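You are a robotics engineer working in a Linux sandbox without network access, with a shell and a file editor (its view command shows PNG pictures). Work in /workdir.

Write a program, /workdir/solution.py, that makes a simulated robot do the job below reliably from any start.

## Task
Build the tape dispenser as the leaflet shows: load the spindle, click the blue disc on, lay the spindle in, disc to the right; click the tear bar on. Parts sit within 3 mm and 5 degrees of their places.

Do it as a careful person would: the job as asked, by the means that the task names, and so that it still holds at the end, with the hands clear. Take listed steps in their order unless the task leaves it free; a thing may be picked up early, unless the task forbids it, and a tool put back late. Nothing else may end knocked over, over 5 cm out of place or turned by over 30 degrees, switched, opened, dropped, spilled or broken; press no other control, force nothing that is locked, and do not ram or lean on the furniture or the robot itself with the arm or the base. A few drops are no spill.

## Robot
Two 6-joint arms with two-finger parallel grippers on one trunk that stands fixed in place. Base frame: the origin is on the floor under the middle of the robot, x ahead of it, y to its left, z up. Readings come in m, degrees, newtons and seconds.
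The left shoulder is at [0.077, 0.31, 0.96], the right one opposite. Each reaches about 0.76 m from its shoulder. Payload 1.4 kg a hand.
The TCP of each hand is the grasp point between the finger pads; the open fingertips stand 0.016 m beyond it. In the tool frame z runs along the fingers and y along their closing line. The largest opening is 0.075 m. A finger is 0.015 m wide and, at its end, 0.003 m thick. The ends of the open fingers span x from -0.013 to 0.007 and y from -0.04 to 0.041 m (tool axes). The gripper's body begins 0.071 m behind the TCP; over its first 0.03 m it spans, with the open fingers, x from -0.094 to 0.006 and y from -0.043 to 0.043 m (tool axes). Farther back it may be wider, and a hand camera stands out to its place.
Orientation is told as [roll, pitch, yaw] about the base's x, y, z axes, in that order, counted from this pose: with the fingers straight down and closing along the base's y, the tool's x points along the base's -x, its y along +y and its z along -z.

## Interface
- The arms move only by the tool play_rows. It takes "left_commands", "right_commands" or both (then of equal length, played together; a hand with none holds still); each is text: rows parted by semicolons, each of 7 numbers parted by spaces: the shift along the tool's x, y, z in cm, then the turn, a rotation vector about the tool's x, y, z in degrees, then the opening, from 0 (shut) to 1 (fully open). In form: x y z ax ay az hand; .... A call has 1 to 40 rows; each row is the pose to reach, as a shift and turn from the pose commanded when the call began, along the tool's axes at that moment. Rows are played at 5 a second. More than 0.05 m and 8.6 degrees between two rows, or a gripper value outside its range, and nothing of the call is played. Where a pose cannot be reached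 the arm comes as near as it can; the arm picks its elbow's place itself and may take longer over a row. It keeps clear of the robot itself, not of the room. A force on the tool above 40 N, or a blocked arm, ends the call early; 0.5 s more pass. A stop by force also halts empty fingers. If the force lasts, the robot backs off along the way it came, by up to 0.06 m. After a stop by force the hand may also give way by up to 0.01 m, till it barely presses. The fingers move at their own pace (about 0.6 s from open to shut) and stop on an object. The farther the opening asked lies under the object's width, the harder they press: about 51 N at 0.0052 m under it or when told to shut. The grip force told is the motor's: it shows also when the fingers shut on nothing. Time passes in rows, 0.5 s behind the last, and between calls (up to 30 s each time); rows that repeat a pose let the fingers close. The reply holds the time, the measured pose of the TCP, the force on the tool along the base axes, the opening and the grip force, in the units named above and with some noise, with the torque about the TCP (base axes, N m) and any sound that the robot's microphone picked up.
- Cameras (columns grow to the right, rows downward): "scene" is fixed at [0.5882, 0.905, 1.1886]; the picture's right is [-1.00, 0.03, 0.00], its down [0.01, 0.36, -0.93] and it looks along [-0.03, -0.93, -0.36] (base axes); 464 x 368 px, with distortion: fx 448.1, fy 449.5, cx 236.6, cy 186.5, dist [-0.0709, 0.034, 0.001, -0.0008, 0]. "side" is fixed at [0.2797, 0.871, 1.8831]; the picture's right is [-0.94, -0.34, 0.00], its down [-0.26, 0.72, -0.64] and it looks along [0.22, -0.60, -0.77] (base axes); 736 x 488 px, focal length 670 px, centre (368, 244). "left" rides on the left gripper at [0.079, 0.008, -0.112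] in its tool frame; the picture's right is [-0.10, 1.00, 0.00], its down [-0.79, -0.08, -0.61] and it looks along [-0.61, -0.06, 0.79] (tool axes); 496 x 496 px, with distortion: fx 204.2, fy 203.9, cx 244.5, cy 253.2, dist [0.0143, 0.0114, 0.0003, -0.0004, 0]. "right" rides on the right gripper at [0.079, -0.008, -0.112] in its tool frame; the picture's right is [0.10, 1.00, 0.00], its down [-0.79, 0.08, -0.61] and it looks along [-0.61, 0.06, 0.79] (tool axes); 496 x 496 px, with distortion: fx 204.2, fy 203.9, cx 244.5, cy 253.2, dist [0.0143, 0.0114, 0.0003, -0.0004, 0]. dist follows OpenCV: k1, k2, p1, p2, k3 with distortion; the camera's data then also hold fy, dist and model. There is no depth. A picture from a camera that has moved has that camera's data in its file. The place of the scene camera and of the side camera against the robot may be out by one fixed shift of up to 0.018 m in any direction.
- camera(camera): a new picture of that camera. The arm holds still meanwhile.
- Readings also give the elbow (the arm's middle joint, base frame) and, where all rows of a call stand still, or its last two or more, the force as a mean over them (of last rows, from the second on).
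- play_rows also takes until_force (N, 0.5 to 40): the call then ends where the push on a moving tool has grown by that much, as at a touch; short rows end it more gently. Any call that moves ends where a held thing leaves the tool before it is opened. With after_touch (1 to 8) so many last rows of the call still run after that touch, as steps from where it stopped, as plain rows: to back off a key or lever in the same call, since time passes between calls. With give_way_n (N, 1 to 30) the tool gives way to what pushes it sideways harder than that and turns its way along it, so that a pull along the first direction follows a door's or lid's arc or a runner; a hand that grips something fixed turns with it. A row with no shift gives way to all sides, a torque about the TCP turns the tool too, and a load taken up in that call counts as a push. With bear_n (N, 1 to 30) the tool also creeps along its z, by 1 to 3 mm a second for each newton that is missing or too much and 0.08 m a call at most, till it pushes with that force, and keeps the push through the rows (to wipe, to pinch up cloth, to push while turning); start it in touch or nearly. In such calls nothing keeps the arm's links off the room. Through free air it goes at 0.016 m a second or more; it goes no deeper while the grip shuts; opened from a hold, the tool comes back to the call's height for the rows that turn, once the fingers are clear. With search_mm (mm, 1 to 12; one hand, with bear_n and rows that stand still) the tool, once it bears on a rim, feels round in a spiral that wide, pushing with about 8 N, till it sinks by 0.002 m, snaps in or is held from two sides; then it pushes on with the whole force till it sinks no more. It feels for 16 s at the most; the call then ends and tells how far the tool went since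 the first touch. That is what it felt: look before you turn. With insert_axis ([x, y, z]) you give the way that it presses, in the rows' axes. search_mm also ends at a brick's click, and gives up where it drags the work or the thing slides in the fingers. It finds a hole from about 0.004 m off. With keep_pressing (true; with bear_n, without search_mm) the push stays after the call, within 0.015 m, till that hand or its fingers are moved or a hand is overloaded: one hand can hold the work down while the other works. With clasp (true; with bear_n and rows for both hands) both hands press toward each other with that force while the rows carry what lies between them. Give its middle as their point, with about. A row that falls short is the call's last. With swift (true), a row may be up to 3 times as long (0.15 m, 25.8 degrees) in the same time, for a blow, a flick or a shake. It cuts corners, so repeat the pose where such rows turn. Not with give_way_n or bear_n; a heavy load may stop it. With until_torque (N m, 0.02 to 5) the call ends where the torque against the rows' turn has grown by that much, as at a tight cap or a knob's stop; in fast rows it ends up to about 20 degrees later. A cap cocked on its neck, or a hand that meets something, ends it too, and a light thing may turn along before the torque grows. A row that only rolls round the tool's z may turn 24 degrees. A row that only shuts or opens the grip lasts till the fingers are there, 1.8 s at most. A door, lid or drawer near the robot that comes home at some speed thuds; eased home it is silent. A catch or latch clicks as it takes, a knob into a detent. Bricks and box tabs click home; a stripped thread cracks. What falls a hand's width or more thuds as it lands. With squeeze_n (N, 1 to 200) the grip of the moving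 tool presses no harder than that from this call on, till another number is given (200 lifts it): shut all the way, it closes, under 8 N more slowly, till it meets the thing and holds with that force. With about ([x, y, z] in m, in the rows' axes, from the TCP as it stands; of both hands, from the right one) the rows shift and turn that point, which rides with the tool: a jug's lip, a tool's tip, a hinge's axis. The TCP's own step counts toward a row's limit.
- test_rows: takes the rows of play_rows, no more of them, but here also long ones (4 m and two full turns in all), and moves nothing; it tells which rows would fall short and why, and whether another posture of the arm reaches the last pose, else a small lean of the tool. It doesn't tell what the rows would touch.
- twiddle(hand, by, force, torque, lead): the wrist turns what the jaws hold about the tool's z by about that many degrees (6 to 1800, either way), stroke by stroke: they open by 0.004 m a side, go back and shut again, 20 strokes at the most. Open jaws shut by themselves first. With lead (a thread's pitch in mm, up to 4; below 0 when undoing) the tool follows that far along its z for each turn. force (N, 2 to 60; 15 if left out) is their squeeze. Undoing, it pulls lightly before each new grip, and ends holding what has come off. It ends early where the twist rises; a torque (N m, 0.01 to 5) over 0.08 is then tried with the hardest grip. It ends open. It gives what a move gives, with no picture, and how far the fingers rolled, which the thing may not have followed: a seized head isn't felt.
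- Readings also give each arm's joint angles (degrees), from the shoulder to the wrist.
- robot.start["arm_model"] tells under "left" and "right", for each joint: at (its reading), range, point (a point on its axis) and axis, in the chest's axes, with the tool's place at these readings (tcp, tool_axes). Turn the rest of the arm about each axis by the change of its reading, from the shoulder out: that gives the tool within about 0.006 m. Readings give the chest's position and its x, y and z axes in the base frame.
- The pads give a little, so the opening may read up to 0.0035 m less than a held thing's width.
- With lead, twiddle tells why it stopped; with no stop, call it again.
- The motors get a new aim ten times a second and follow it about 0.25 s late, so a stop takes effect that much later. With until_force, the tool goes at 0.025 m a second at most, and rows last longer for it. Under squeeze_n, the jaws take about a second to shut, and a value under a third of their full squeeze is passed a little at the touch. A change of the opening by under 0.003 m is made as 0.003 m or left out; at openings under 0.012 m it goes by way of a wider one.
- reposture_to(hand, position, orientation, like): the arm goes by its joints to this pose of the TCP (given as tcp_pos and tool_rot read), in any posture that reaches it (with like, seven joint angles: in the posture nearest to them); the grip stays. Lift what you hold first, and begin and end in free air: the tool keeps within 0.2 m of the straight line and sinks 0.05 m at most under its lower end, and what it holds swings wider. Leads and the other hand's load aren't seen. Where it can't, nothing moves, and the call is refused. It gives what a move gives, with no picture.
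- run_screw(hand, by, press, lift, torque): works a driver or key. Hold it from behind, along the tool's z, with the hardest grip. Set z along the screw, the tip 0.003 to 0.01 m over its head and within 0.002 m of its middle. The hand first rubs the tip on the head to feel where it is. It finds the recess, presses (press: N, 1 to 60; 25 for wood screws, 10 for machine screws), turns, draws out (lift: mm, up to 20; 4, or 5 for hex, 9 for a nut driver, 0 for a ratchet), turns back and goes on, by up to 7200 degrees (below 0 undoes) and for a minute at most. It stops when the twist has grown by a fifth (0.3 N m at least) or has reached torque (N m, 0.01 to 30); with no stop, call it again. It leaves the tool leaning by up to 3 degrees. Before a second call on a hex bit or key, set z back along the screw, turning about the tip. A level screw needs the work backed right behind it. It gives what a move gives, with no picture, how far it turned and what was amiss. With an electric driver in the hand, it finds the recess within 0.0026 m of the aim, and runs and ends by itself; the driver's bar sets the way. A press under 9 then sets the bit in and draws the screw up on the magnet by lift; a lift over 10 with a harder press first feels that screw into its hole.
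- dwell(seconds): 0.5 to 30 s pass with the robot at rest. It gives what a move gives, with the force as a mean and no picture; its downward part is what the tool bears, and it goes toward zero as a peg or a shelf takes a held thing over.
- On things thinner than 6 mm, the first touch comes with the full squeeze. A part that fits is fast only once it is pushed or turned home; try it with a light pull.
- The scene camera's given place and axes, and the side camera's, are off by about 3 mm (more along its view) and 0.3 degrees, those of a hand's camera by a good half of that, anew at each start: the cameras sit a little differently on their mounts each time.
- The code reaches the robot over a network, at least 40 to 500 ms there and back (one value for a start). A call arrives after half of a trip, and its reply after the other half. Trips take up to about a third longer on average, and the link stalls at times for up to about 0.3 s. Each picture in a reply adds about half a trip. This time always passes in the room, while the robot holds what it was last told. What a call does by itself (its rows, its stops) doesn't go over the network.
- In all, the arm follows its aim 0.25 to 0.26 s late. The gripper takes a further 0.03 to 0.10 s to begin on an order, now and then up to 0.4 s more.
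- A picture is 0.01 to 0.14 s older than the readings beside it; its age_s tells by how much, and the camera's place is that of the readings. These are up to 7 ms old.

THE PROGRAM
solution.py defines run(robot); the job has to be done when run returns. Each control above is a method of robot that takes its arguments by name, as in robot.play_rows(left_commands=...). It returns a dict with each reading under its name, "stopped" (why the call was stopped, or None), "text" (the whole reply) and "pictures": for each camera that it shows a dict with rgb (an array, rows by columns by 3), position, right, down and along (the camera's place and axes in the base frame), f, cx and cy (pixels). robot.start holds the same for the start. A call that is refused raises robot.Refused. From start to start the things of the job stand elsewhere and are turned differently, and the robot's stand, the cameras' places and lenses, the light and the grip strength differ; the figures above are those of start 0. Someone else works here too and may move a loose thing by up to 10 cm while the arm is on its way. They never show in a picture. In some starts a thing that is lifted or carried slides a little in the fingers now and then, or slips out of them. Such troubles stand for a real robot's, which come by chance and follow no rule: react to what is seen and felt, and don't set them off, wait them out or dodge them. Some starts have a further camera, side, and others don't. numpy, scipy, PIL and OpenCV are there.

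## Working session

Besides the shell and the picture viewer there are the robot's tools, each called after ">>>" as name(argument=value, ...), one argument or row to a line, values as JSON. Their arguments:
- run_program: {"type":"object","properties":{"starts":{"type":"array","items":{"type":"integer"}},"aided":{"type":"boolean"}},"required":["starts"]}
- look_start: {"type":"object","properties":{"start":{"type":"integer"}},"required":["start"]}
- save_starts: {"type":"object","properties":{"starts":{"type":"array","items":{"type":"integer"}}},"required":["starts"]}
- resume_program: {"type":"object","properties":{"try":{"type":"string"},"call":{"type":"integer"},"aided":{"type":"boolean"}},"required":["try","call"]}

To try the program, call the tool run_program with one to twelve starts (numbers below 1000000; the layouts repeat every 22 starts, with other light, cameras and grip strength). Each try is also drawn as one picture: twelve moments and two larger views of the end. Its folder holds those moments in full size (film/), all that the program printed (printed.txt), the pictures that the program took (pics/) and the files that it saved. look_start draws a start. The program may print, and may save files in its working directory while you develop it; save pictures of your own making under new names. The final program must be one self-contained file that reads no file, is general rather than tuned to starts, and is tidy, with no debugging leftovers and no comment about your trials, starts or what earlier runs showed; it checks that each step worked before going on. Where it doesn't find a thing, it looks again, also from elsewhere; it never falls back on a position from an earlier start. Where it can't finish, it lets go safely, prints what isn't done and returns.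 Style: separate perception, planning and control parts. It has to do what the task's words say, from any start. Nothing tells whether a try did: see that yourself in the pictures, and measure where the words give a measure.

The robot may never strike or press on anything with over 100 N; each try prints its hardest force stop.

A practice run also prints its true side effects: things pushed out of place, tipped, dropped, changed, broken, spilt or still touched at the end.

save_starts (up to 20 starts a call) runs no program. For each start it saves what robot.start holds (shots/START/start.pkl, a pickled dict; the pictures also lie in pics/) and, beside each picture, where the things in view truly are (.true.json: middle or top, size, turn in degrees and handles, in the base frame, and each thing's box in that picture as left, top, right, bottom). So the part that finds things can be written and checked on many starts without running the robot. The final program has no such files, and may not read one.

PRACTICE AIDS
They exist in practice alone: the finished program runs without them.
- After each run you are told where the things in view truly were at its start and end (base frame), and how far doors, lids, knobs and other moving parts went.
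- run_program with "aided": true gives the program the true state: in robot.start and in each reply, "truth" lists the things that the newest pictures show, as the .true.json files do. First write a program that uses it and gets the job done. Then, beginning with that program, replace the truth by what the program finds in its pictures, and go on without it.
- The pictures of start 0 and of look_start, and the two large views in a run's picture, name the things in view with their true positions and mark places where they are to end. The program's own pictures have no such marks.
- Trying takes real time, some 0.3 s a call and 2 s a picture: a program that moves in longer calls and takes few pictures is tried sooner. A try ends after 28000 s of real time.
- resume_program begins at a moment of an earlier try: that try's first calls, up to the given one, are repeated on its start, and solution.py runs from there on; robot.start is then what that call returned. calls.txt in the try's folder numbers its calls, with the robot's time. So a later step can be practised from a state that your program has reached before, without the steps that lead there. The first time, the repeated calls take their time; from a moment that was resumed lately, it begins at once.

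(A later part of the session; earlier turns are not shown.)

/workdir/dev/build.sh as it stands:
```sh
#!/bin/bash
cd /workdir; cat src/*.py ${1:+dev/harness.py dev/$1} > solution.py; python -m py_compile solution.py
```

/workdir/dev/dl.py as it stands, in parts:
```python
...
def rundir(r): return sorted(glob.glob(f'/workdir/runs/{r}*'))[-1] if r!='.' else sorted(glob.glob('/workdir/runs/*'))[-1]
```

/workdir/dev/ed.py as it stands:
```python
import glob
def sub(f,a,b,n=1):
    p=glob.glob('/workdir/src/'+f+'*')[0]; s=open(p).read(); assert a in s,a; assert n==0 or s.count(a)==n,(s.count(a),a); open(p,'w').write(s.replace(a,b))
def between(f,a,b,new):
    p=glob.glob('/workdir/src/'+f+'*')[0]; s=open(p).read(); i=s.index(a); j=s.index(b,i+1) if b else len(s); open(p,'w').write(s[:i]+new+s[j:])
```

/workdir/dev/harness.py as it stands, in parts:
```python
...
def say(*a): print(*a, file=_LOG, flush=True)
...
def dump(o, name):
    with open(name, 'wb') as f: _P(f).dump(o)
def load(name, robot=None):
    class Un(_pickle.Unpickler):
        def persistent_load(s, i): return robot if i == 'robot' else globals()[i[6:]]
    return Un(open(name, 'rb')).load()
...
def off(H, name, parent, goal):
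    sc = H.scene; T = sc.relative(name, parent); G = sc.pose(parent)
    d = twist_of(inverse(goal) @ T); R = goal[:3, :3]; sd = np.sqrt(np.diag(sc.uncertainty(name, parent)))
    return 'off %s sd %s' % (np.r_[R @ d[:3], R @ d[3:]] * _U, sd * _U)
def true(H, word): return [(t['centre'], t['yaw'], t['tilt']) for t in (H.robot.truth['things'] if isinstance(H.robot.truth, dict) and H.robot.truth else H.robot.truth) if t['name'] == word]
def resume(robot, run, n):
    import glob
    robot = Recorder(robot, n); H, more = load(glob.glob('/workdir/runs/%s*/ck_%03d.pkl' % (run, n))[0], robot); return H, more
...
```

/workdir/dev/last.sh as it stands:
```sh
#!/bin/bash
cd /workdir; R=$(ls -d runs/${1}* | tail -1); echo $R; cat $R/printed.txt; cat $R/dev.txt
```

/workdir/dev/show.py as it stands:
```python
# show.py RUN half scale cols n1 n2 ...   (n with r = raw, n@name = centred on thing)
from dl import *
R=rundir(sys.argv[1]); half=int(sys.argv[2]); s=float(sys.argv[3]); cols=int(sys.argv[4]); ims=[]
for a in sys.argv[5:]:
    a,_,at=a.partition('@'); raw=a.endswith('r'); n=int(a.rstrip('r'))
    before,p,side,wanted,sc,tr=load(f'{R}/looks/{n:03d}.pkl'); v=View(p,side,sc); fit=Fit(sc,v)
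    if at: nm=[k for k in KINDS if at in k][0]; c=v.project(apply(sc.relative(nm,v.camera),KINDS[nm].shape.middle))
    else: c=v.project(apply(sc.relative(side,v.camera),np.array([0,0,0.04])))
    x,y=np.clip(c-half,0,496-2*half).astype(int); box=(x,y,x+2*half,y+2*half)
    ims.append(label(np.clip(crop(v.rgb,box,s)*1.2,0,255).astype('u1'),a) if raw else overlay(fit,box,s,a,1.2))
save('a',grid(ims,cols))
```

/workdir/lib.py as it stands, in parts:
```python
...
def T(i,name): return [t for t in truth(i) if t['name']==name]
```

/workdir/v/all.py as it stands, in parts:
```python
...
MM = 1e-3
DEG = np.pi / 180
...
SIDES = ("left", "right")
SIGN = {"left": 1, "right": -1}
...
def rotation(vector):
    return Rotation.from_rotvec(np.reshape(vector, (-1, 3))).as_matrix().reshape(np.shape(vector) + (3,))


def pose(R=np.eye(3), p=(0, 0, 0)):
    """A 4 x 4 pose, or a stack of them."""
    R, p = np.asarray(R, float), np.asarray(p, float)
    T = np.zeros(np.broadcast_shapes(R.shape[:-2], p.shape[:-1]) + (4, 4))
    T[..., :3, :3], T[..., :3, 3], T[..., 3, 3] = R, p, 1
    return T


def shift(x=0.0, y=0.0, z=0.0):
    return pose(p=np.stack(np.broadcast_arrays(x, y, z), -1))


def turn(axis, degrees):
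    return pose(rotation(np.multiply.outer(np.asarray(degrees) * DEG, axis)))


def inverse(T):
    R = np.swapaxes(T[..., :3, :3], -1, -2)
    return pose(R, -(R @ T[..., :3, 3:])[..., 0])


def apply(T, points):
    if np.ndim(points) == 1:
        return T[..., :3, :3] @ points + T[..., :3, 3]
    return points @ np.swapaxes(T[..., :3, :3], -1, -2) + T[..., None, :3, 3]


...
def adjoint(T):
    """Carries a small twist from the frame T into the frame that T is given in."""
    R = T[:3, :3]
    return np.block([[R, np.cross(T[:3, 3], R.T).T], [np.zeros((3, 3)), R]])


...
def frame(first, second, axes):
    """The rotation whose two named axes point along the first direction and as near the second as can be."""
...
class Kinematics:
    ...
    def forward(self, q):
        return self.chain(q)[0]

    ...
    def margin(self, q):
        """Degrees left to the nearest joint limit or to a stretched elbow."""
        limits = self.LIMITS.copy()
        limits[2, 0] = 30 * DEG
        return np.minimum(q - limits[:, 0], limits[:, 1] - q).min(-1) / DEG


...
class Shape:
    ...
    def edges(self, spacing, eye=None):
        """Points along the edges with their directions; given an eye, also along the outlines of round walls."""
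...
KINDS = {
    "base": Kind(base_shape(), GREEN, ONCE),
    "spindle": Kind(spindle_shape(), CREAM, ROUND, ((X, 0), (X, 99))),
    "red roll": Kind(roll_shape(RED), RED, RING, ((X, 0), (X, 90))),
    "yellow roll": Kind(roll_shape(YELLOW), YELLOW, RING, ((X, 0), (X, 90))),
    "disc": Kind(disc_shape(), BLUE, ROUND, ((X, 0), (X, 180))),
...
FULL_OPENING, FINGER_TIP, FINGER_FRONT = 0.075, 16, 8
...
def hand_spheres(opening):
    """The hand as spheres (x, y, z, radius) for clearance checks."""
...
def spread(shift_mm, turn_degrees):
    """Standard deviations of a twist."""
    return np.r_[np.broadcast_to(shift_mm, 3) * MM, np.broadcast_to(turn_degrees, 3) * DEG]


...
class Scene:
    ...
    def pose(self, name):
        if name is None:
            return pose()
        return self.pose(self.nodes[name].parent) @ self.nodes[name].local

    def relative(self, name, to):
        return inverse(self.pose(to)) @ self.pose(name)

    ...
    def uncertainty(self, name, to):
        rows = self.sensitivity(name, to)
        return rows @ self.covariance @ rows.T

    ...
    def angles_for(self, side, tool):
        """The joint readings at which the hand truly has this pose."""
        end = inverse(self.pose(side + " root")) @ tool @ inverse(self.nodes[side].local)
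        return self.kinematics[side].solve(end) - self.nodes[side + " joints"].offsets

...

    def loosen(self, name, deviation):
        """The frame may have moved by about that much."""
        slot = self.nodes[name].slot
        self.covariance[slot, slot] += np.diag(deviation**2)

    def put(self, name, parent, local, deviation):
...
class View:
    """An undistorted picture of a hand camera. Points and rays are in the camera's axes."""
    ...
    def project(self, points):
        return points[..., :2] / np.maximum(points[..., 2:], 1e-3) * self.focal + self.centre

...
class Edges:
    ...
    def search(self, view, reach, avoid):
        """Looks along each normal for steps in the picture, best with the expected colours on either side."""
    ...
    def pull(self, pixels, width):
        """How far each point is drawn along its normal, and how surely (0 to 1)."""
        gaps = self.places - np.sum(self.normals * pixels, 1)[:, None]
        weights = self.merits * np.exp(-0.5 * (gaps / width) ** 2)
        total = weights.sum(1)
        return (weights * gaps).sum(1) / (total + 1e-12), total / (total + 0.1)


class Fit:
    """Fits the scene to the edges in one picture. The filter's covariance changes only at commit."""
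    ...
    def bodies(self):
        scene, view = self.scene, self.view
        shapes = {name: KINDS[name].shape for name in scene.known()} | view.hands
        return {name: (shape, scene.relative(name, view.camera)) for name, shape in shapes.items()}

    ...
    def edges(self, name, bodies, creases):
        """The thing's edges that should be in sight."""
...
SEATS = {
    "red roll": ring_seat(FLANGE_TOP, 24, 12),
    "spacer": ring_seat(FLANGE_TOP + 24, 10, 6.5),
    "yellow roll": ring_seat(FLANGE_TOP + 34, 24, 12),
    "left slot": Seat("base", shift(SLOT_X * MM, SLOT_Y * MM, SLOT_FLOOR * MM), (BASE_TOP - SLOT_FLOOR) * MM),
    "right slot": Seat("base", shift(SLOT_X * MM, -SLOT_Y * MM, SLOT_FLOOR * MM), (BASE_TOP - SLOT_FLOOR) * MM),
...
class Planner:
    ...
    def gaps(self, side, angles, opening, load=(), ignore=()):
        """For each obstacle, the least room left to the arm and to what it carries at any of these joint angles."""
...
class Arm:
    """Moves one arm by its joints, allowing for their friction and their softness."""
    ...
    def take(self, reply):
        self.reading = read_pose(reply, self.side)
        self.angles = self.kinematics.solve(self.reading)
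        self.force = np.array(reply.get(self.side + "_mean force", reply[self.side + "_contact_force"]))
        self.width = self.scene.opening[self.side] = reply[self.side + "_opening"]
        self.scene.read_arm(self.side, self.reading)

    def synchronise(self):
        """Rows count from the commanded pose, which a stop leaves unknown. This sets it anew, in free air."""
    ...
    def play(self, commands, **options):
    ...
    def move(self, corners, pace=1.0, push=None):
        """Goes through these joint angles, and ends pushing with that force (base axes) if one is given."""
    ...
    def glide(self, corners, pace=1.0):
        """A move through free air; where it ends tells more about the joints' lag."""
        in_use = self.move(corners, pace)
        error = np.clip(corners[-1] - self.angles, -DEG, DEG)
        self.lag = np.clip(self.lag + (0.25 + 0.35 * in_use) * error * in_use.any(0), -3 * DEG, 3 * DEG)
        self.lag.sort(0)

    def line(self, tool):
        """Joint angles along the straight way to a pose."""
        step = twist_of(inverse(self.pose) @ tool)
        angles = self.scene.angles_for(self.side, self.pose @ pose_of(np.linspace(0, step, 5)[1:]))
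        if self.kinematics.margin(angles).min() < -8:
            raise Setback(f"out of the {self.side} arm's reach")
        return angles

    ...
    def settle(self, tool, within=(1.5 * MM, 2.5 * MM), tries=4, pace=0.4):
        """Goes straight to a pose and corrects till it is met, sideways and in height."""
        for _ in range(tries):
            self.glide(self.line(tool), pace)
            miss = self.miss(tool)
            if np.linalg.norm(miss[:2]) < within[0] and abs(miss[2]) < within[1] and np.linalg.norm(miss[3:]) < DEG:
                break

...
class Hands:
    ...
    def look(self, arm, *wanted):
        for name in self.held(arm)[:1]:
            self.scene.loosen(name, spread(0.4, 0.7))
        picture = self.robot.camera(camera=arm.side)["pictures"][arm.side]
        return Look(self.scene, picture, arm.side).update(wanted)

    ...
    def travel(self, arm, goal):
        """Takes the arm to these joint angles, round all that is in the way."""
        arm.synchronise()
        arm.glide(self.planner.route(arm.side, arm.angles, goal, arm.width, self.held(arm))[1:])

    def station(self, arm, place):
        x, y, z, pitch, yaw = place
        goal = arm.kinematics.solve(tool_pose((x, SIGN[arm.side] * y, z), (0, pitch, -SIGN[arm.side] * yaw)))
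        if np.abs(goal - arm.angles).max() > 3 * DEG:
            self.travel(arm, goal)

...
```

View /workdir/v/a.png

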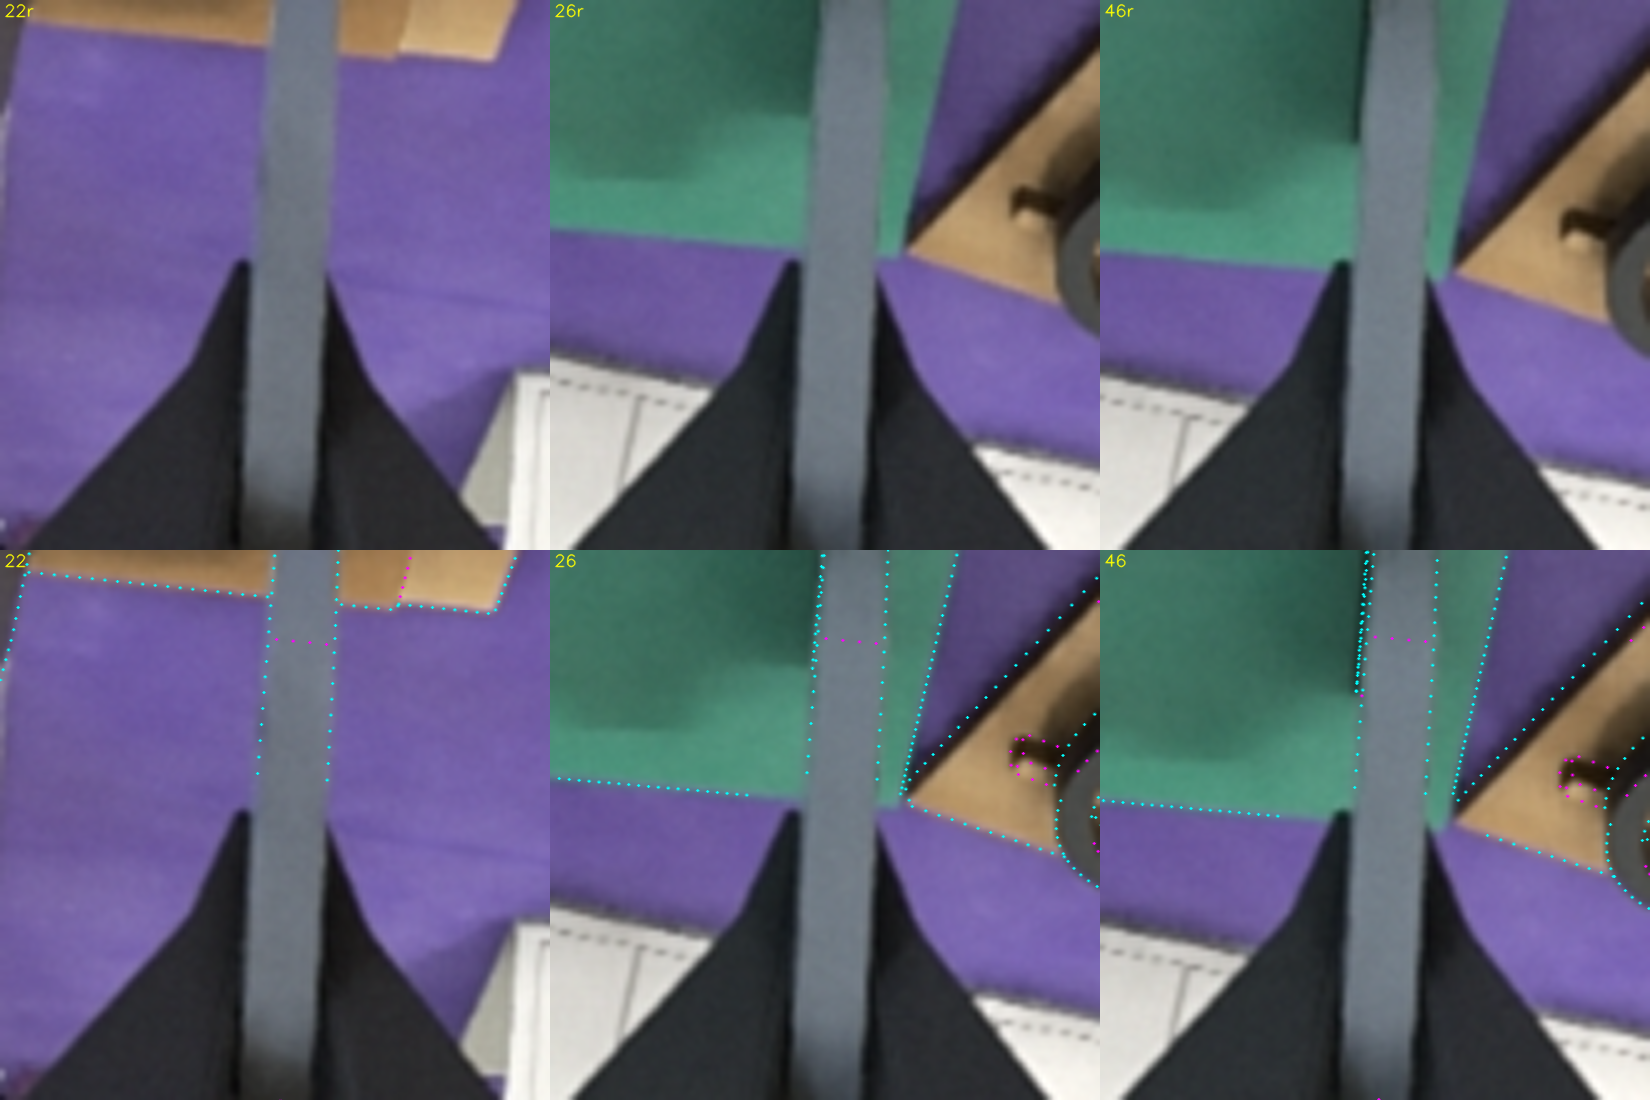

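```bash
cd /workdir/dev; export OMP_NUM_THREADS=1 OPENBLAS_NUM_THREADS=1; python - <<'E'
import re
s=open('show.py').read()
s=s.replace("if at: nm=[k for k in KINDS if at in k][0]; c=v.project(apply(sc.relative(nm,v.camera),KINDS[nm].shape.middle))",
"if at:\n        at,*loc=at.split(','); nm=[k for k in KINDS if at in k][0]; c=v.project(apply(sc.relative(nm,v.camera),np.array(loc,float)*MM if loc else KINDS[nm].shape.middle))")
open('show.py','w').write(s)
E
python show.py 010 28 6 3 22r@first,28,0,8 26r@first,28,0,8 46r@first,28,0,8 22@first,28,0,8 26@first,28,0,8 46@first,28,0,8
```

```text
(no output)
```

View /workdir/v/a.png

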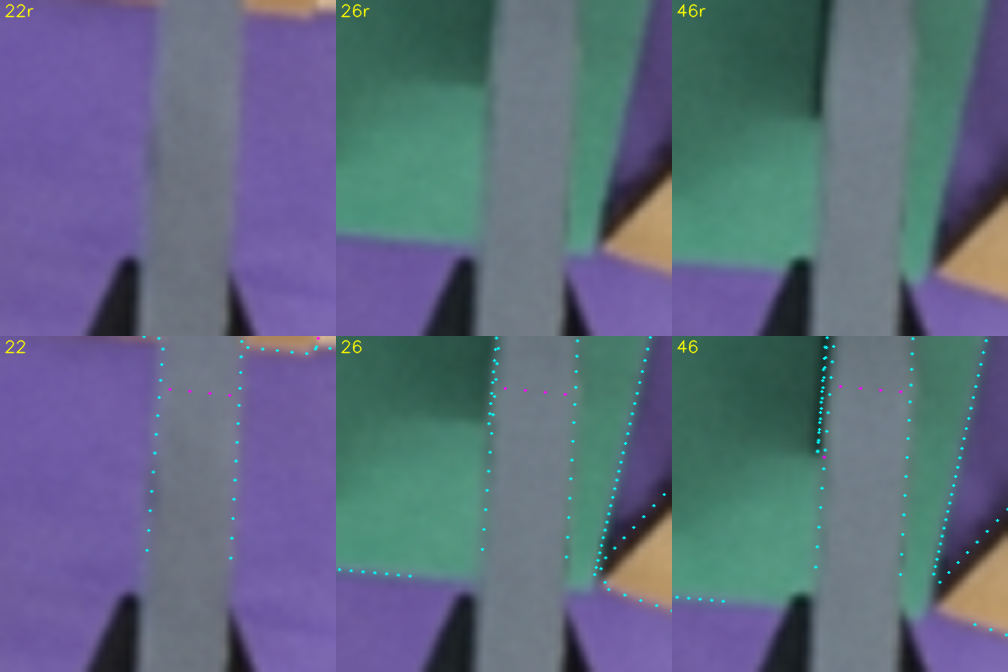

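```bash
cd /workdir/dev; export OMP_NUM_THREADS=1 OPENBLAS_NUM_THREADS=1; python show.py 010 28 5 3 22r@first,-28,0,8 26r@first,-28,0,8 46r@first,-28,0,8 22@first,-28,0,8 26@first,-28,0,8 46@first,-28,0,8
```

```text
(no output)
```

View /workdir/v/a.png

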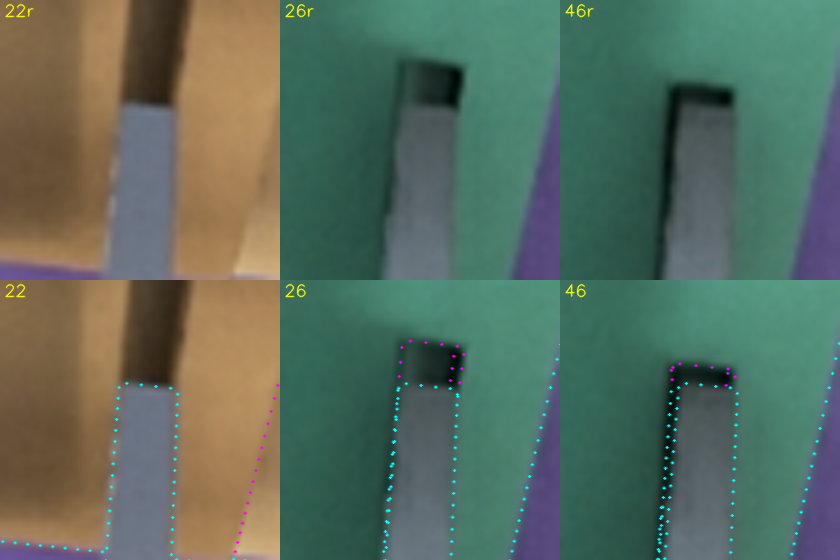

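```bash
cd /workdir; cat > dev/e4.py <<'E'
def run(robot):
    H, m = resume(robot, '010', 26); arm = H.arms[m['side']]; sc = H.scene
    Arm.move = _move
    try:
        arm.move(arm.line(shift(z=0.04) @ arm.pose), pace=0.3)
        c0 = arm.command.copy(); step = np.array([0.04, 0.04, 0.05, 0.14, 0.14, 0.14]) * DEG; log = []
        for k in list(range(1, 19)) + list(range(17, -15, -1)):
            arm.play([c0 + k * step]); log.append((arm.command.copy(), arm.angles.copy()))
        rep = []
        via = c0 + np.array([1, -1.5, -1.5, -2, 2, 2]) * DEG
        for n, d in [(6, 0)] * 3 + [(6, 1), (6, 2), (6, 3), (6, 4)] + [(15, 0)] * 2 + [(15, 1), (15, 2), (15, 3), (15, 4)]:
            g = c0 + d * step
            arm.play(list(np.linspace(arm.command, via, 4)[1:]) + [via] + list(np.linspace(via, g, n + 1)[1:]) + [g] * 2); rep.append((n, d, (arm.angles - c0) / DEG, arm.pose[:3, 3] * 1000))
        _pickle.dump((c0, log, rep), open('log.pkl', 'wb'))
        np.set_printoptions(precision=2)
        for r in rep: say(*r)
    except Exception: _tb.print_exc()
E
dev/build.sh e4.py
```

```text
(no output)
```

>>> resume_program(
  try="010_start3",
  call=26,
  aided=true,
)

```text
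start 3: the program ran to its end; ended at 170 s after 64 calls; force stops 0; side effects: td side0 is still touched; picture: runs/013_start3/film.png
truly, at the start (base frame, m): dispenser base middle [0.426, 0.026, 0.798], turned -69.0 degrees; side plate middle [0.435, -0.142, 0.804], turned -90.0 degrees; side plate middle [0.435, -0.198, 0.804], turned -90.0 degrees; tape spindle middle [0.34, 0.2, 0.827], turned -90.0 degrees; red tape roll middle [0.333, 0.392, 0.772], turned 26.0 degrees; yellow tape roll middle [0.465, 0.32, 0.778], turned -90.0 degrees; spacer ring middle [0.465, 0.2, 0.771], turned -90.0 degrees; blue end disc middle [0.345, -0.17, 0.773], turned -90.0 degrees; tear bar middle [0.259, -0.242, 0.765], turned -107.0 degrees; side plate board middle [0.365, -0.17, 0.762], turned -90.0 degrees; tape roll board middle [0.4, 0.26, 0.772], turned -90.0 degrees; tape dispenser leaflet middle [0.721, 0.177, 0.883], turned -84.0 degrees
truly, at the end (base frame, m): dispenser base middle [0.426, 0.026, 0.798], turned -69.0 degrees; side plate middle [0.435, 0.09, 0.872], turned -70.0 degrees; side plate middle [0.435, -0.198, 0.804], turned -90.0 degrees; tape spindle middle [0.34, 0.2, 0.827], turned -90.0 degrees; red tape roll middle [0.333, 0.392, 0.772], turned 26.0 degrees; yellow tape roll middle [0.465, 0.32, 0.778], turned -90.0 degrees; spacer ring middle [0.465, 0.2, 0.771], turned -90.0 degrees; blue end disc middle [0.345, -0.17, 0.773], turned -90.0 degrees; tear bar middle [0.259, -0.242, 0.765], turned -107.0 degrees; tape roll board middle [0.4, 0.26, 0.772], turned -90.0 degrees; side plate board middle [0.365, -0.17, 0.762], turned -90.0 degrees; tape dispenser leaflet middle [0.721, 0.177, 0.883], turned -84.0 degrees
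```

```bash
cd /workdir; dev/last.sh; python - <<'E'
import pickle,numpy as np,cv2
c0,log,rep=pickle.load(open('runs/013_start3/log.pkl','rb'))
C=np.degrees(np.array([l[0] for l in log])-c0); Q=np.degrees(np.array([l[1] for l in log])-c0)
im=np.full((480,1050,3),255,'u1')
for j in range(6):
    s=110/np.abs(C[:,j]).max(); ox=(j%3)*350+20; oy=(j//3)*240+120
    for A,col in((C,(0,0,255)),(Q,(0,0,0))):
        for k in range(len(A)): cv2.circle(im,(ox+6*k,int(oy-s*A[k,j])),2,col,-1)
    cv2.putText(im,'j%d max %.2f'%(j+1,C[:,j].max()),(ox+180,oy-90),0,.5,(0,0,0))
cv2.imwrite('v/a.png',im)
E
```

```text
runs/013_start3
6 0 [ 0.1  -0.19  0.56 -0.52  0.51  0.64] [436.09  88.81 886.64]
6 0 [ 0.02 -0.08 -0.32 -0.11  0.55  0.58] [437.82  89.73 889.94]
6 0 [-0.06 -0.   -0.69 -0.16  0.55  0.61] [439.43  90.45 891.35]
6 1 [ 0.03 -0.16  0.12 -0.41  0.64  0.69] [437.21  89.64 888.56]
6 2 [ 0.09 -0.09  0.04  0.14  0.64  1.05] [435.29  88.82 887.79]
6 3 [ 0.13  0.12 -0.23  0.15  1.02  0.9 ] [434.8   90.42 887.38]
6 4 [0.22 0.09 0.66 0.   0.92 1.05] [432.24  88.59 882.96]
15 0 [ 0.14 -0.06 -0.05 -0.44  0.19  0.41] [437.93  89.84 888.75]
15 0 [-0.08 -0.09 -0.1  -0.33  0.55  0.58] [438.49  89.07 889.04]
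15 1 [ 0.01  0.16 -0.57  0.18  0.68  0.46] [437.29  89.54 888.82]
15 2 [ 0.12  0.12 -0.21  0.08  0.67  0.7 ] [435.79  89.63 887.38]
15 3 [ 0.17 -0.17  0.76 -0.06  0.95  0.78] [432.76  88.22 884.82]
15 4 [ 0.06  0.12 -0.07  0.2   1.05  0.89] [434.66  89.34 886.44]
```

View /workdir/v/a.png

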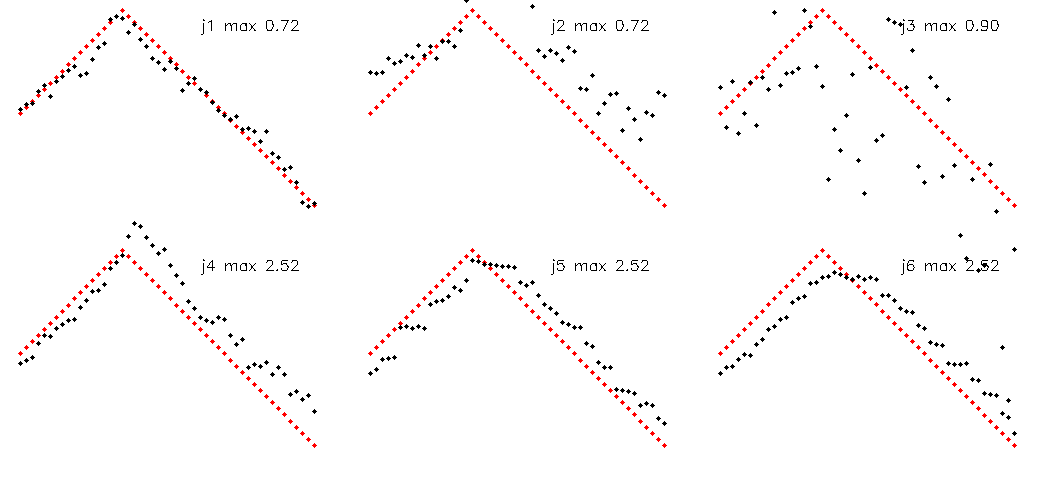

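```bash
cd /workdir; cat > dev/e4.py <<'E'
def run(robot):
    H, m = resume(robot, '010', 26); arm = H.arms[m['side']]; sc = H.scene; robot = H.robot
    Arm.move = _move; np.set_printoptions(precision=2)
    try:
        arm.move(arm.line(shift(z=0.04) @ arm.pose), pace=0.3); c0 = arm.command.copy(); p0 = arm.pose[:3, 3]
        def show(tag): say(tag, (arm.angles - c0) / DEG, (arm.pose[:3, 3] - p0) * 1000, arm.force)
        for k in range(5): arm.take(robot.dwell(seconds=0.5)); show('dwell')
        for k in range(3): arm.take(robot.dwell(seconds=5)); show('dwell5')
        for k in range(6): arm.play([c0]); show('still')
        for k in range(4): arm.play([c0] * 10); show('still10')
        for k in range(5):
            arm.play([c0 + (k + 1) * 0.01 * DEG]); show('tiny')
        for k in range(4):
            arm.command_known = False; arm.angles = c0; arm.reading = arm.kinematics.forward(c0); arm.synchronise(); show('reposture')
    except Exception: _tb.print_exc()
E
dev/build.sh e4.py
```

```text
(no output)
```

>>> resume_program(
  try="010_start3",
  call=26,
)

```text
start 3: the program ran to its end; ended at 114 s after 28 calls; force stops 0; side effects: td side0 is still touched; picture: runs/014_start3/film.png
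truly, at the start (base frame, m): dispenser base middle [0.426, 0.026, 0.798], turned -69.0 degrees; side plate middle [0.435, -0.142, 0.804], turned -90.0 degrees; side plate middle [0.435, -0.198, 0.804], turned -90.0 degrees; tape spindle middle [0.34, 0.2, 0.827], turned -90.0 degrees; red tape roll middle [0.333, 0.392, 0.772], turned 26.0 degrees; yellow tape roll middle [0.465, 0.32, 0.778], turned -90.0 degrees; spacer ring middle [0.465, 0.2, 0.771], turned -90.0 degrees; blue end disc middle [0.345, -0.17, 0.773], turned -90.0 degrees; tear bar middle [0.259, -0.242, 0.765], turned -107.0 degrees; side plate board middle [0.365, -0.17, 0.762], turned -90.0 degrees; tape roll board middle [0.4, 0.26, 0.772], turned -90.0 degrees; tape dispenser leaflet middle [0.721, 0.177, 0.883], turned -84.0 degrees
truly, at the end (base frame, m): dispenser base middle [0.426, 0.026, 0.798], turned -69.0 degrees; side plate middle [0.439, 0.084, 0.869], turned -69.0 degrees; side plate middle [0.435, -0.198, 0.804], turned -90.0 degrees; tape spindle middle [0.34, 0.2, 0.827], turned -90.0 degrees; red tape roll middle [0.333, 0.392, 0.772], turned 26.0 degrees; yellow tape roll middle [0.465, 0.32, 0.778], turned -90.0 degrees; spacer ring middle [0.465, 0.2, 0.771], turned -90.0 degrees; blue end disc middle [0.345, -0.17, 0.773], turned -90.0 degrees; tear bar middle [0.259, -0.242, 0.765], turned -107.0 degrees; tape roll board middle [0.4, 0.26, 0.772], turned -90.0 degrees; side plate board middle [0.365, -0.17, 0.762], turned -90.0 degrees; tape dispenser leaflet middle [0.721, 0.177, 0.883], turned -84.0 degrees
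```

```bash
cd /workdir; dev/last.sh
```

```text
runs/014_start3
dwell [-0.04  0.35 -0.12 -0.18 -0.29 -0.42] [0.01 0.01 0.18] [ 1.92  1.97 -1.34]
dwell [-0.04  0.37 -0.19 -0.13 -0.29 -0.41] [0.01 0.11 0.28] [ 2.14  1.78 -1.48]
dwell [-0.04  0.37 -0.24 -0.09 -0.29 -0.41] [0.01 0.11 0.48] [ 2.13  1.83 -1.14]
dwell [-0.03  0.44 -0.37 -0.03 -0.29 -0.41] [0.11 0.31 0.48] [ 2.    2.07 -1.11]
dwell [-0.03  0.44 -0.39 -0.01 -0.29 -0.41] [0.11 0.31 0.58] [ 2.09  1.91 -1.33]
dwell5 [-0.04  0.29 -0.13 -0.16 -0.2  -0.43] [-0.19  0.22  0.67] [ 3.55  3.77 -0.16]
dwell5 [-0.03  0.27 -0.14 -0.13 -0.2  -0.42] [-0.28  0.22  0.87] [ 2.82  2.81 -0.41]
dwell5 [-0.03  0.27 -0.16 -0.11 -0.2  -0.42] [-0.28  0.22  0.97] [ 2.17  2.1  -0.62]
still [-0.03  0.27 -0.18 -0.08 -0.2  -0.42] [-0.28  0.22  1.07] [ 2.12  1.9  -0.95]
still [-0.03  0.27 -0.18 -0.08 -0.2  -0.42] [-0.28  0.22  1.07] [ 1.66  1.78 -0.91]
still [-0.03  0.27 -0.18 -0.08 -0.2  -0.42] [-0.28  0.22  1.07] [ 1.39  1.99 -0.44]
still [-0.03  0.27 -0.2  -0.06 -0.2  -0.42] [-0.28  0.22  1.17] [ 1.53  1.49 -0.55]
still [-0.03  0.27 -0.2  -0.06 -0.2  -0.42] [-0.28  0.22  1.17] [ 1.46  1.37 -0.71]
still [-0.03  0.27 -0.2  -0.06 -0.2  -0.42] [-0.28  0.22  1.17] [ 1.04  1.56 -0.38]
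still10 [-0.03  0.24 -0.18 -0.05 -0.21 -0.41] [-0.38  0.22  1.27] [ 1.42  1.3  -0.82]
still10 [-0.03  0.24 -0.21 -0.03 -0.21 -0.41] [-0.38  0.22  1.37] [ 1.02  1.27 -0.58]
still10 [-0.03  0.24 -0.23 -0.01 -0.21 -0.41] [-0.38  0.22  1.47] [ 1.23  1.   -0.66]
still10 [-0.03  0.24 -0.32  0.08 -0.21 -0.41] [-0.38  0.22  1.87] [ 0.85  0.97 -0.58]
tiny [-0.03  0.24 -0.32  0.08 -0.21 -0.41] [-0.38  0.22  1.87] [ 0.8  0.7 -0.3]
tiny [-0.03  0.24 -0.32  0.08 -0.21 -0.41] [-0.38  0.22  1.87] [ 1.   1.6 -0.2]
tiny [ 0.01  0.2   0.04  0.08 -0.14 -0.4 ] [-1.7  -0.49  0.35] [4.6 4.4 0.1]
tiny [ 0.01  0.15  0.35  0.04 -0.15 -0.36] [-2.42 -1.29 -0.89] [ 5.8  6.4 -0.5]
tiny [ 0.01  0.15  0.35  0.04 -0.15 -0.36] [-2.42 -1.29 -0.89] [ 5.8  5.5 -0.4]
reposture [-0.    0.13  0.4   0.02 -0.15 -0.36] [-2.42 -1.39 -0.89] [ 5.   5.2 -0.5]
reposture [ 0.01  0.1   0.42  0.02 -0.15 -0.35] [-2.52 -1.39 -0.79] [4.3 6.3 0.4]
reposture [-0.02  0.08  0.49 -0.03 -0.14 -0.38] [-2.42 -1.59 -0.89] [ 1.6  2.6 -0.2]
reposture [-0.02  0.13  0.29  0.05 -0.23 -0.31] [-1.92 -1.39 -0.31] [-2.4 -1.1 -2.6]
```

```bash
cd /workdir; python - <<'E'
import sys; sys.path.insert(0,'dev')
from ed import *
sub('c_','''    def loosen(self, name, deviation):
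        """The frame may have moved by about that much."""
        slot = self.nodes[name].slot
        self.covariance[slot, slot] += np.diag(deviation**2)
''','''    def loosen(self, name, deviation, about=np.eye(4)):
        """The frame may have moved by about that much, at and along the axes of a pose on it."""
        slot, change = self.nodes[name].slot, adjoint(about) * deviation
        self.covariance[slot, slot] += change @ change.T
''')
E
cat > dev/e4.py <<'E'
def run(robot):
    H, m = resume(robot, '010', 26); arm = H.arms[m['side']]; goal = m['goal']; name = 'first plate'; seat = SEATS['left slot']; sc = H.scene
    Arm.move = _move
    try:
        def tool(x, y, h, tilt): return sc.pose('base') @ shift(x * MM, y * MM, h * MM) @ goal @ turn(Y, tilt) @ sc.relative(arm.side, name)
        for x, y, tilt in [(0, 2, 0), (0, -2.5, 0), (3.5, 0, 0), (-3, 0, 0), (3.5, 2, 0), (-3, -2.5, 0), (0, 3.5, 0), (0, -4, 0)]:
            arm.settle(tool(x, y, 27, tilt), within=(1 * MM, 2 * MM), tries=2); a = off(H, name, 'base', goal)[:35]; t = H.robot.last['time_s']
            axis = arm.kinematics.forward(arm.command)[:3, :3].T @ arm.reading[:3, :3] @ arm.pose[:3, :3].T @ -Z
            rep = arm.play([arm.command] * 3, bear_n=8, search_mm=5, insert_axis=axis.tolist())
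            say((x, y), a, '->', off(H, name, 'base', goal)[:36], arm.force, '%.0f s' % (rep['time_s'] - t))
            arm.command = arm.angles; arm.command_known = False
            arm.move(arm.line(shift(z=0.05) @ arm.pose), pace=0.3); arm.synchronise(); arm.settle(tool(0, 0, 35, 0), tries=1)
            sc.loosen(name, spread((1, 0.2, 1), (0.3, 3, 0.3)), sc.relative(arm.side, name))
            H.look(arm); say('     ', off(H, name, 'base', goal)[:36], true(H, 'side plate')[0], true(H, 'dispenser base'))
    except Exception: _tb.print_exc()
E
dev/build.sh e4.py
```

```text
(no output)
```

>>> resume_program(
  try="010_start3",
  call=26,
  aided=true,
)

```text
start 3: the program ran to its end; ended at 200 s after 33 calls; force stops 0; side effects: td side0 is still touched; picture: runs/015_start3/film.png
truly, at the start (base frame, m): dispenser base middle [0.426, 0.026, 0.798], turned -69.0 degrees; side plate middle [0.435, -0.142, 0.804], turned -90.0 degrees; side plate middle [0.435, -0.198, 0.804], turned -90.0 degrees; tape spindle middle [0.34, 0.2, 0.827], turned -90.0 degrees; red tape roll middle [0.333, 0.392, 0.772], turned 26.0 degrees; yellow tape roll middle [0.465, 0.32, 0.778], turned -90.0 degrees; spacer ring middle [0.465, 0.2, 0.771], turned -90.0 degrees; blue end disc middle [0.345, -0.17, 0.773], turned -90.0 degrees; tear bar middle [0.259, -0.242, 0.765], turned -107.0 degrees; side plate board middle [0.365, -0.17, 0.762], turned -90.0 degrees; tape roll board middle [0.4, 0.26, 0.772], turned -90.0 degrees; tape dispenser leaflet middle [0.721, 0.177, 0.883], turned -84.0 degrees
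truly, at the end (base frame, m): dispenser base middle [0.426, 0.026, 0.798], turned -69.0 degrees; side plate middle [0.443, 0.085, 0.811], turned -69.0 degrees; side plate middle [0.435, -0.198, 0.804], turned -90.0 degrees; tape spindle middle [0.34, 0.2, 0.827], turned -90.0 degrees; red tape roll middle [0.333, 0.392, 0.772], turned 26.0 degrees; yellow tape roll middle [0.465, 0.32, 0.778], turned -90.0 degrees; spacer ring middle [0.465, 0.2, 0.771], turned -90.0 degrees; blue end disc middle [0.345, -0.17, 0.773], turned -90.0 degrees; tear bar middle [0.259, -0.242, 0.765], turned -107.0 degrees; tape roll board middle [0.4, 0.26, 0.772], turned -90.0 degrees; side plate board middle [0.365, -0.17, 0.762], turned -90.0 degrees; tape dispenser leaflet middle [0.721, 0.177, 0.883], turned -84.0 degrees
Traceback (most recent call last):
  File "solution.py", line 1501, in run
    rep = arm.play([arm.command] * 3, bear_n=8, search_mm=5, insert_axis=axis.tolist())
  File "solution.py", line 1276, in play
    raise Setback(f"the {self.side} arm stopped: {reply['stopped']}")
<run_path>.Setback: the right arm stopped: stopped in row 3 (right hand): it sank and bears again, or is held from two sides; the commanded pose is now the measured one
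```

```bash
cd /workdir; dev/last.sh
```

```text
runs/015_start3
Traceback (most recent call last):
  File "solution.py", line 1501, in run
    rep = arm.play([arm.command] * 3, bear_n=8, search_mm=5, insert_axis=axis.tolist())
  File "solution.py", line 1276, in play
    raise Setback(f"the {self.side} arm stopped: {reply['stopped']}")
<run_path>.Setback: the right arm stopped: stopped in row 3 (right hand): it sank and bears again, or is held from two sides; the commanded pose is now the measured one
   ! 28 {'the right tool went since the first touch': [-0.0028, 0.0011, -0.0009]}
(0, 2) off [ 0.7  2.4 26.9  0.1 -0.1  0.1] -> off [ 4.5  6.8 23.3 -0.5 -4.1 -0.4]  [-0.7 -0.8  8.9] 18 s
 32 look r 1.9s first plate 58/0.57  | in hand [26.3  0.4 53.2]
      off [-2.8  2.9 35.4  0.3  0.1  0.1]  ([0.44, 0.086, 0.837], -69.0, 4) [([0.426, 0.026, 0.798], -69.0, 0)]
   ! 35 {'the right tool went since the first touch': [-0.0026, 0.0021, -0.0022]}
(0, -2.5) off [ 0.4 -1.3 27.5  0.  -0.2  0.3] -> off [ 2.7  4.8 21.5  0.1 -4.8  0.7]  [-1.1 -0.5  8.8] 18 s
 39 look r 1.5s first plate 58/0.52  | in hand [26.4  0.3 53. ]
      off [-1.6  0.4 34.3 -0.2  0.6  0.2]  ([0.442, 0.085, 0.836], -69.0, 4) [([0.426, 0.026, 0.798], -69.0, 0)]
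   ! 41 {'the right tool went since the first touch': [-0.0022, 0.0018, -0.001]}
(3.5, 0) off [ 3.2 -0.4 28.1  0.   0.1 -0.1] -> off [ 6.8  7.  23.2 -1.  -3.6  0.1]  [-0.3 -0.1  9. ] 18 s
 45 look r 1.4s first plate 60/0.47  | in hand [26.2  0.5 53.1]
      off [-0.3 -0.2 34.9 -0.  -0.6  0.3]  ([0.443, 0.084, 0.836], -69.0, 4) [([0.426, 0.026, 0.798], -69.0, 0)]
   ! 47 {'the right tool went since the first touch': [-0.0023, 0.0017, 0.0013]}
(-3, 0) off [-2.1  0.9 27.2  0.4 -0.3  0.1] -> off [-3.9  6.2 22.4 -1.1 -3.   0.1]  [-0.3 -1.2  9.1] 18 s
 51 look r 1.2s first plate 60/0.51  | in hand [26.4  0.6 52.9]
      off [-1.5 -0.5 34.6  0.   0.5  0.2]  ([0.443, 0.084, 0.836], -69.0, 5) [([0.426, 0.026, 0.798], -69.0, 0)]
   ! 53 {'the right tool went since the first touch': [-0.0037, -0.0004, -0.001]}
(3.5, 2) off [ 3.6  2.1 27.6  0.   0.1 -0.1] -> off [ 6.4  7.2 23.5  0.6 -5.2 -0.7]  [-0.   0.1  8.9] 18 s
 57 look r 1.2s first plate 60/0.55  | in hand [26.2  0.8 53.3]
      off [-0.9 -0.1 33.2 -0.2 -0.2  0.4]  ([0.443, 0.084, 0.835], -70.0, 5) [([0.426, 0.026, 0.798], -69.0, 0)]
   ! 59 {'stopped': 'stopped in row 3 (right hand): it sank and bears again, or is held from two sides; the commanded pose is now the measured one', 'the right tool went since the first touch': [0.0005, 0.0016, -0.0176], 'stopped in row 3 (right hand)': 'it sank and bears again, or is held from two sides; the commanded pose is now the measured one'}
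```

```bash
cd /workdir/dev; export OMP_NUM_THREADS=1 OPENBLAS_NUM_THREADS=1; python - <<'E'
from dl import *
R=rundir('010')
for n in (14,16,20,22,24,26,46):
    before,p,side,wanted,sc,tr=load(f'{R}/looks/{n:03d}.pkl')
    th=tr['things'] if isinstance(tr,dict) else tr
    t=[t for t in th if t['name']=='side plate'][0]; T=sc.pose('first plate')
    print(n,t['centre'],t['size'],t['yaw'],t['tilt'],t['foot_top_z'],'| est',apply(T,np.array([0,0,.0465]))*1000,T[:3,2]/DEG, 'sd',np.sqrt(np.diag(sc.uncertainty('first plate','right')))*U)
E
```

```text
14 [0.435, -0.142, 0.804] [0.008, 0.056, 0.093] -90.0 0 [0.758, 0.851] | est [ 434.87 -138.66  803.57] [ 0.34  0.14 57.29] sd [0.58 0.37 0.61 0.21 0.32 0.36]
16 [0.435, -0.142, 0.804] [0.008, 0.056, 0.093] -90.0 0 [0.758, 0.851] | est [ 434.99 -139.1   803.67] [ 0.35  0.17 57.29] sd [0.55 0.29 0.58 0.17 0.3  0.29]
20 [0.435, -0.142, 0.805] [0.008, 0.056, 0.093] -90.0 0 [0.758, 0.851] | est [ 433.17 -138.91  803.83] [-1.04 -0.34 57.29] sd [1.46 0.51 1.45 0.4  1.49 0.85]
22 [0.433, -0.143, 0.85] [0.008, 0.056, 0.093] -90.0 1 [0.803, 0.897] | est [ 431.39 -139.7   851.19] [-2.58  0.14 57.24] sd [1.01 0.53 1.38 0.28 1.12 1.  ]
24 [0.443, 0.082, 0.85] [0.008, 0.056, 0.093] -69.0 3 [0.802, 0.898] | est [441.19  82.66 851.36] [-0.67  0.09 57.29] sd [0.99 0.58 1.39 0.3  1.1  1.13]
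26 [0.443, 0.084, 0.832] [0.008, 0.056, 0.093] -69.0 4 [0.784, 0.881] | est [439.35  85.28 833.7 ] [ 0.11 -0.08 57.3 ] sd [0.98 0.63 1.4  0.29 1.02 1.22]
46 [0.443, 0.085, 0.826] [0.008, 0.056, 0.093] -70.0 4 [0.778, 0.875] | est [437.8   87.48 827.6 ] [ 0.12  0.09 57.3 ] sd [0.97 0.76 1.41 0.28 0.82 1.5 ]
```

```bash
cd /workdir/dev; export OMP_NUM_THREADS=1 OPENBLAS_NUM_THREADS=1; cat > t10.py <<'E'
from dl import *
R=rundir('010')
for n in (14,16,20,22,26):
    before,p,side,wanted,sc,tr=load(f'{R}/looks/{n:03d}.pkl')
    if n==20: L0=load(before).nodes['first plate'].local.copy()
    if n>=20: sc.nodes['first plate'].local=L0
    v=View(p,side,sc); fit=Fit(sc,v); B=fit.bodies(); e=fit.edges('first plate',B,True).search(v,5,v.hidden); g,s=e.pull(e.pixels,2.0)
    rng=np.linalg.norm(apply(B['first plate'][1],e.points),axis=1)
    print('look',n)
    for xs in (-1,1):
      for zlo,zhi in ((-1,1),(1,20),(20,38),(38,60),(60,80),(80,92.5),(92.5,94)):
        row=[]
        for ys in (-1,1,0):
            P=e.points*1000; m=(P[:,0]*xs>0)&(P[:,2]>zlo)&(P[:,2]<=zhi)&((P[:,1]*ys>3.9) if ys else abs(P[:,1])<3.9)&(s>0.5)&(e.outward!=0)
            row.append('%2d %5.2fpx %5.2fmm'%(m.sum(),np.mean((g*e.outward)[m]),np.mean((g*e.outward*rng)[m])/204*1000) if m.any() else ' '*18)
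        if ''.join(row).strip(): print('  x',xs,'z',zlo,zhi,'|'.join(row))
E
python t10.py
```

```text
look 14
  x -1 z 1 20  2  0.18px  0.17mm| 2  0.23px  0.22mm|                  
  x -1 z 20 38  6  0.24px  0.23mm| 6  0.43px  0.40mm|                  
  x -1 z 38 60  8 -0.12px -0.11mm| 8 -0.22px -0.19mm|                  
  x -1 z 60 80  7  0.01px  0.01mm| 7 -0.17px -0.14mm|                  
  x -1 z 80 92.5  4 -0.09px -0.07mm| 4  0.36px  0.27mm|                  
  x -1 z 92.5 94  3 -0.20px -0.16mm| 3  0.00px  0.00mm|                  
  x 1 z 80 92.5  4 -0.47px -0.42mm| 4 -0.27px -0.24mm|                  
  x 1 z 92.5 94  4  0.04px  0.04mm| 4 -0.44px -0.40mm| 3 -0.15px -0.14mm
look 16
  x -1 z 1 20  1  0.27px  0.21mm| 1  0.20px  0.16mm|                  
  x -1 z 20 38  8  0.48px  0.36mm| 8  0.01px  0.02mm|                  
  x -1 z 38 60  9  0.32px  0.23mm| 9  0.06px  0.05mm|                  
  x -1 z 60 80  9 -0.09px -0.06mm| 9  0.20px  0.13mm|                  
  x -1 z 80 92.5  5 -0.11px -0.07mm| 5  0.19px  0.12mm|                  
  x -1 z 92.5 94  4 -0.02px -0.02mm| 4 -0.59px -0.38mm|                  
  x 1 z 80 92.5  3 -0.13px -0.10mm| 3 -0.26px -0.20mm|                  
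  x 1 z 92.5 94  5  0.13px  0.10mm| 4 -0.06px -0.05mm| 3  0.10px  0.08mm
look 20
  x -1 z 1 20  2 -0.47px -0.33mm| 2 -0.25px -0.17mm|                  
  x -1 z 20 38  9  0.72px  0.47mm| 9  0.23px  0.15mm|                  
  x -1 z 38 60  9  0.81px  0.50mm| 9  0.55px  0.33mm|                  
  x 1 z 1 20  1 -0.13px -0.12mm|                  |                  
look 22
  x -1 z -1 1  1 -0.32px -0.25mm|                  | 4 -1.90px -1.45mm
  x -1 z 1 20  9 -0.21px -0.16mm| 8  0.27px  0.19mm|                  
  x -1 z 20 38  9  0.56px  0.37mm| 9  0.41px  0.27mm|                  
  x -1 z 38 60  9  0.49px  0.30mm| 9  0.50px  0.30mm|                  
look 26
  x -1 z -1 1                   |                  | 3 -1.94px -1.48mm
  x -1 z 1 20  8 -0.24px -0.18mm| 8 -0.36px -0.26mm|                  
  x -1 z 20 38  9  0.49px  0.32mm| 9 -0.24px -0.16mm|                  
  x -1 z 38 60  9  0.11px  0.06mm| 9  0.05px  0.03mm|                  
```

```bash
cd /workdir; cat >> dev/harness.py <<'E'
def inspect(H, arm, name, point, views, at=(0.40, 0.0, 0.97)):
    """Holds a point of the thing in front of the other hand's camera. views: (azimuth, elevation, range) of the camera."""
    sc = H.scene; other = H.arms[SIDES[arm.side == 'left']]; at = np.array(at)
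    T = pose(p=at - apply(sc.pose(name), np.array(point) * MM)) @ arm.pose; H.travel(arm, sc.angles_for(arm.side, T))
    own = apply(arm.pose, hand_spheres(arm.width)[:, :3]); rad = hand_spheres(arm.width)[:, 3]
    own = np.r_[own, apply(sc.pose(name), KINDS[name].outline)]; rad = np.r_[rad, np.zeros(len(KINDS[name].outline))]
    S = hand_spheres(FULL_OPENING); other.synchronise()
    for az, el, r in views:
        d = rotation(az * SIGN[other.side] * DEG * Z) @ np.array([np.cos(el * DEG), 0, np.sin(el * DEG)]); best = (-9, None)
        for spin, off_axis in product(range(0, 360, 15), (20, 30, 38)):
            cam = pose(frame(-d, Z, (2, 1)), at + r * d) @ turn(Z, spin) @ turn(X, -off_axis); tool = cam @ inverse(sc.mounts[other.side])
            q = sc.angles_for(other.side, tool); P = apply(tool, S[:, :3])
            gap = (np.linalg.norm(P[:, None] - own, axis=2) - rad - S[:, 3:]).min()
            score = min(other.kinematics.margin(q) / 15, gap / 0.04, min(H.planner.gaps(other.side, q[None], FULL_OPENING).values()) / 0.03)
            if score > best[0]: best = score, q, tool
        say('inspect', az, el, r, best[0])
        if best[0] > 0.4:
            other.glide([sc.angles_for(other.side, pose(p=0.08 * d) @ best[2])]); other.glide([best[1]]); H.look(other); other.glide([sc.angles_for(other.side, pose(p=0.08 * d) @ best[2])])
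    H.station(other, H.PARK)
E
cat > dev/e4.py <<'E'
def run(robot):
    H, m = resume(robot, '010', 26); arm = H.arms[m['side']]
    Arm.move = _move
    try: inspect(H, arm, 'first plate', (0, 0, 5), [(111, 0, 0.1), (150, -10, 0.11)])
    except Exception: _tb.print_exc()
E
dev/build.sh e4.py
```

```text
(no output)
```

>>> resume_program(
  try="010_start3",
  call=26,
)

```text
start 3: the program ran to its end; ended at 86 s after 8 calls; force stops 0; side effects: td side0 is still touched; picture: runs/016_start3/film.png
truly, at the start (base frame, m): dispenser base middle [0.426, 0.026, 0.798], turned -69.0 degrees; side plate middle [0.435, -0.142, 0.804], turned -90.0 degrees; side plate middle [0.435, -0.198, 0.804], turned -90.0 degrees; tape spindle middle [0.34, 0.2, 0.827], turned -90.0 degrees; red tape roll middle [0.333, 0.392, 0.772], turned 26.0 degrees; yellow tape roll middle [0.465, 0.32, 0.778], turned -90.0 degrees; spacer ring middle [0.465, 0.2, 0.771], turned -90.0 degrees; blue end disc middle [0.345, -0.17, 0.773], turned -90.0 degrees; tear bar middle [0.259, -0.242, 0.765], turned -107.0 degrees; side plate board middle [0.365, -0.17, 0.762], turned -90.0 degrees; tape roll board middle [0.4, 0.26, 0.772], turned -90.0 degrees; tape dispenser leaflet middle [0.721, 0.177, 0.883], turned -84.0 degrees
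truly, at the end (base frame, m): dispenser base middle [0.426, 0.026, 0.798], turned -69.0 degrees; side plate middle [0.402, 0.001, 1.009], turned -69.0 degrees; side plate middle [0.435, -0.198, 0.804], turned -90.0 degrees; tape spindle middle [0.34, 0.2, 0.827], turned -90.0 degrees; red tape roll middle [0.333, 0.392, 0.772], turned 26.0 degrees; yellow tape roll middle [0.465, 0.32, 0.778], turned -90.0 degrees; spacer ring middle [0.465, 0.2, 0.771], turned -90.0 degrees; blue end disc middle [0.345, -0.17, 0.773], turned -90.0 degrees; tear bar middle [0.259, -0.242, 0.765], turned -107.0 degrees; side plate board middle [0.365, -0.17, 0.762], turned -90.0 degrees; tape roll board middle [0.4, 0.26, 0.772], turned -90.0 degrees; tape dispenser leaflet middle [0.721, 0.177, 0.883], turned -84.0 degrees
```

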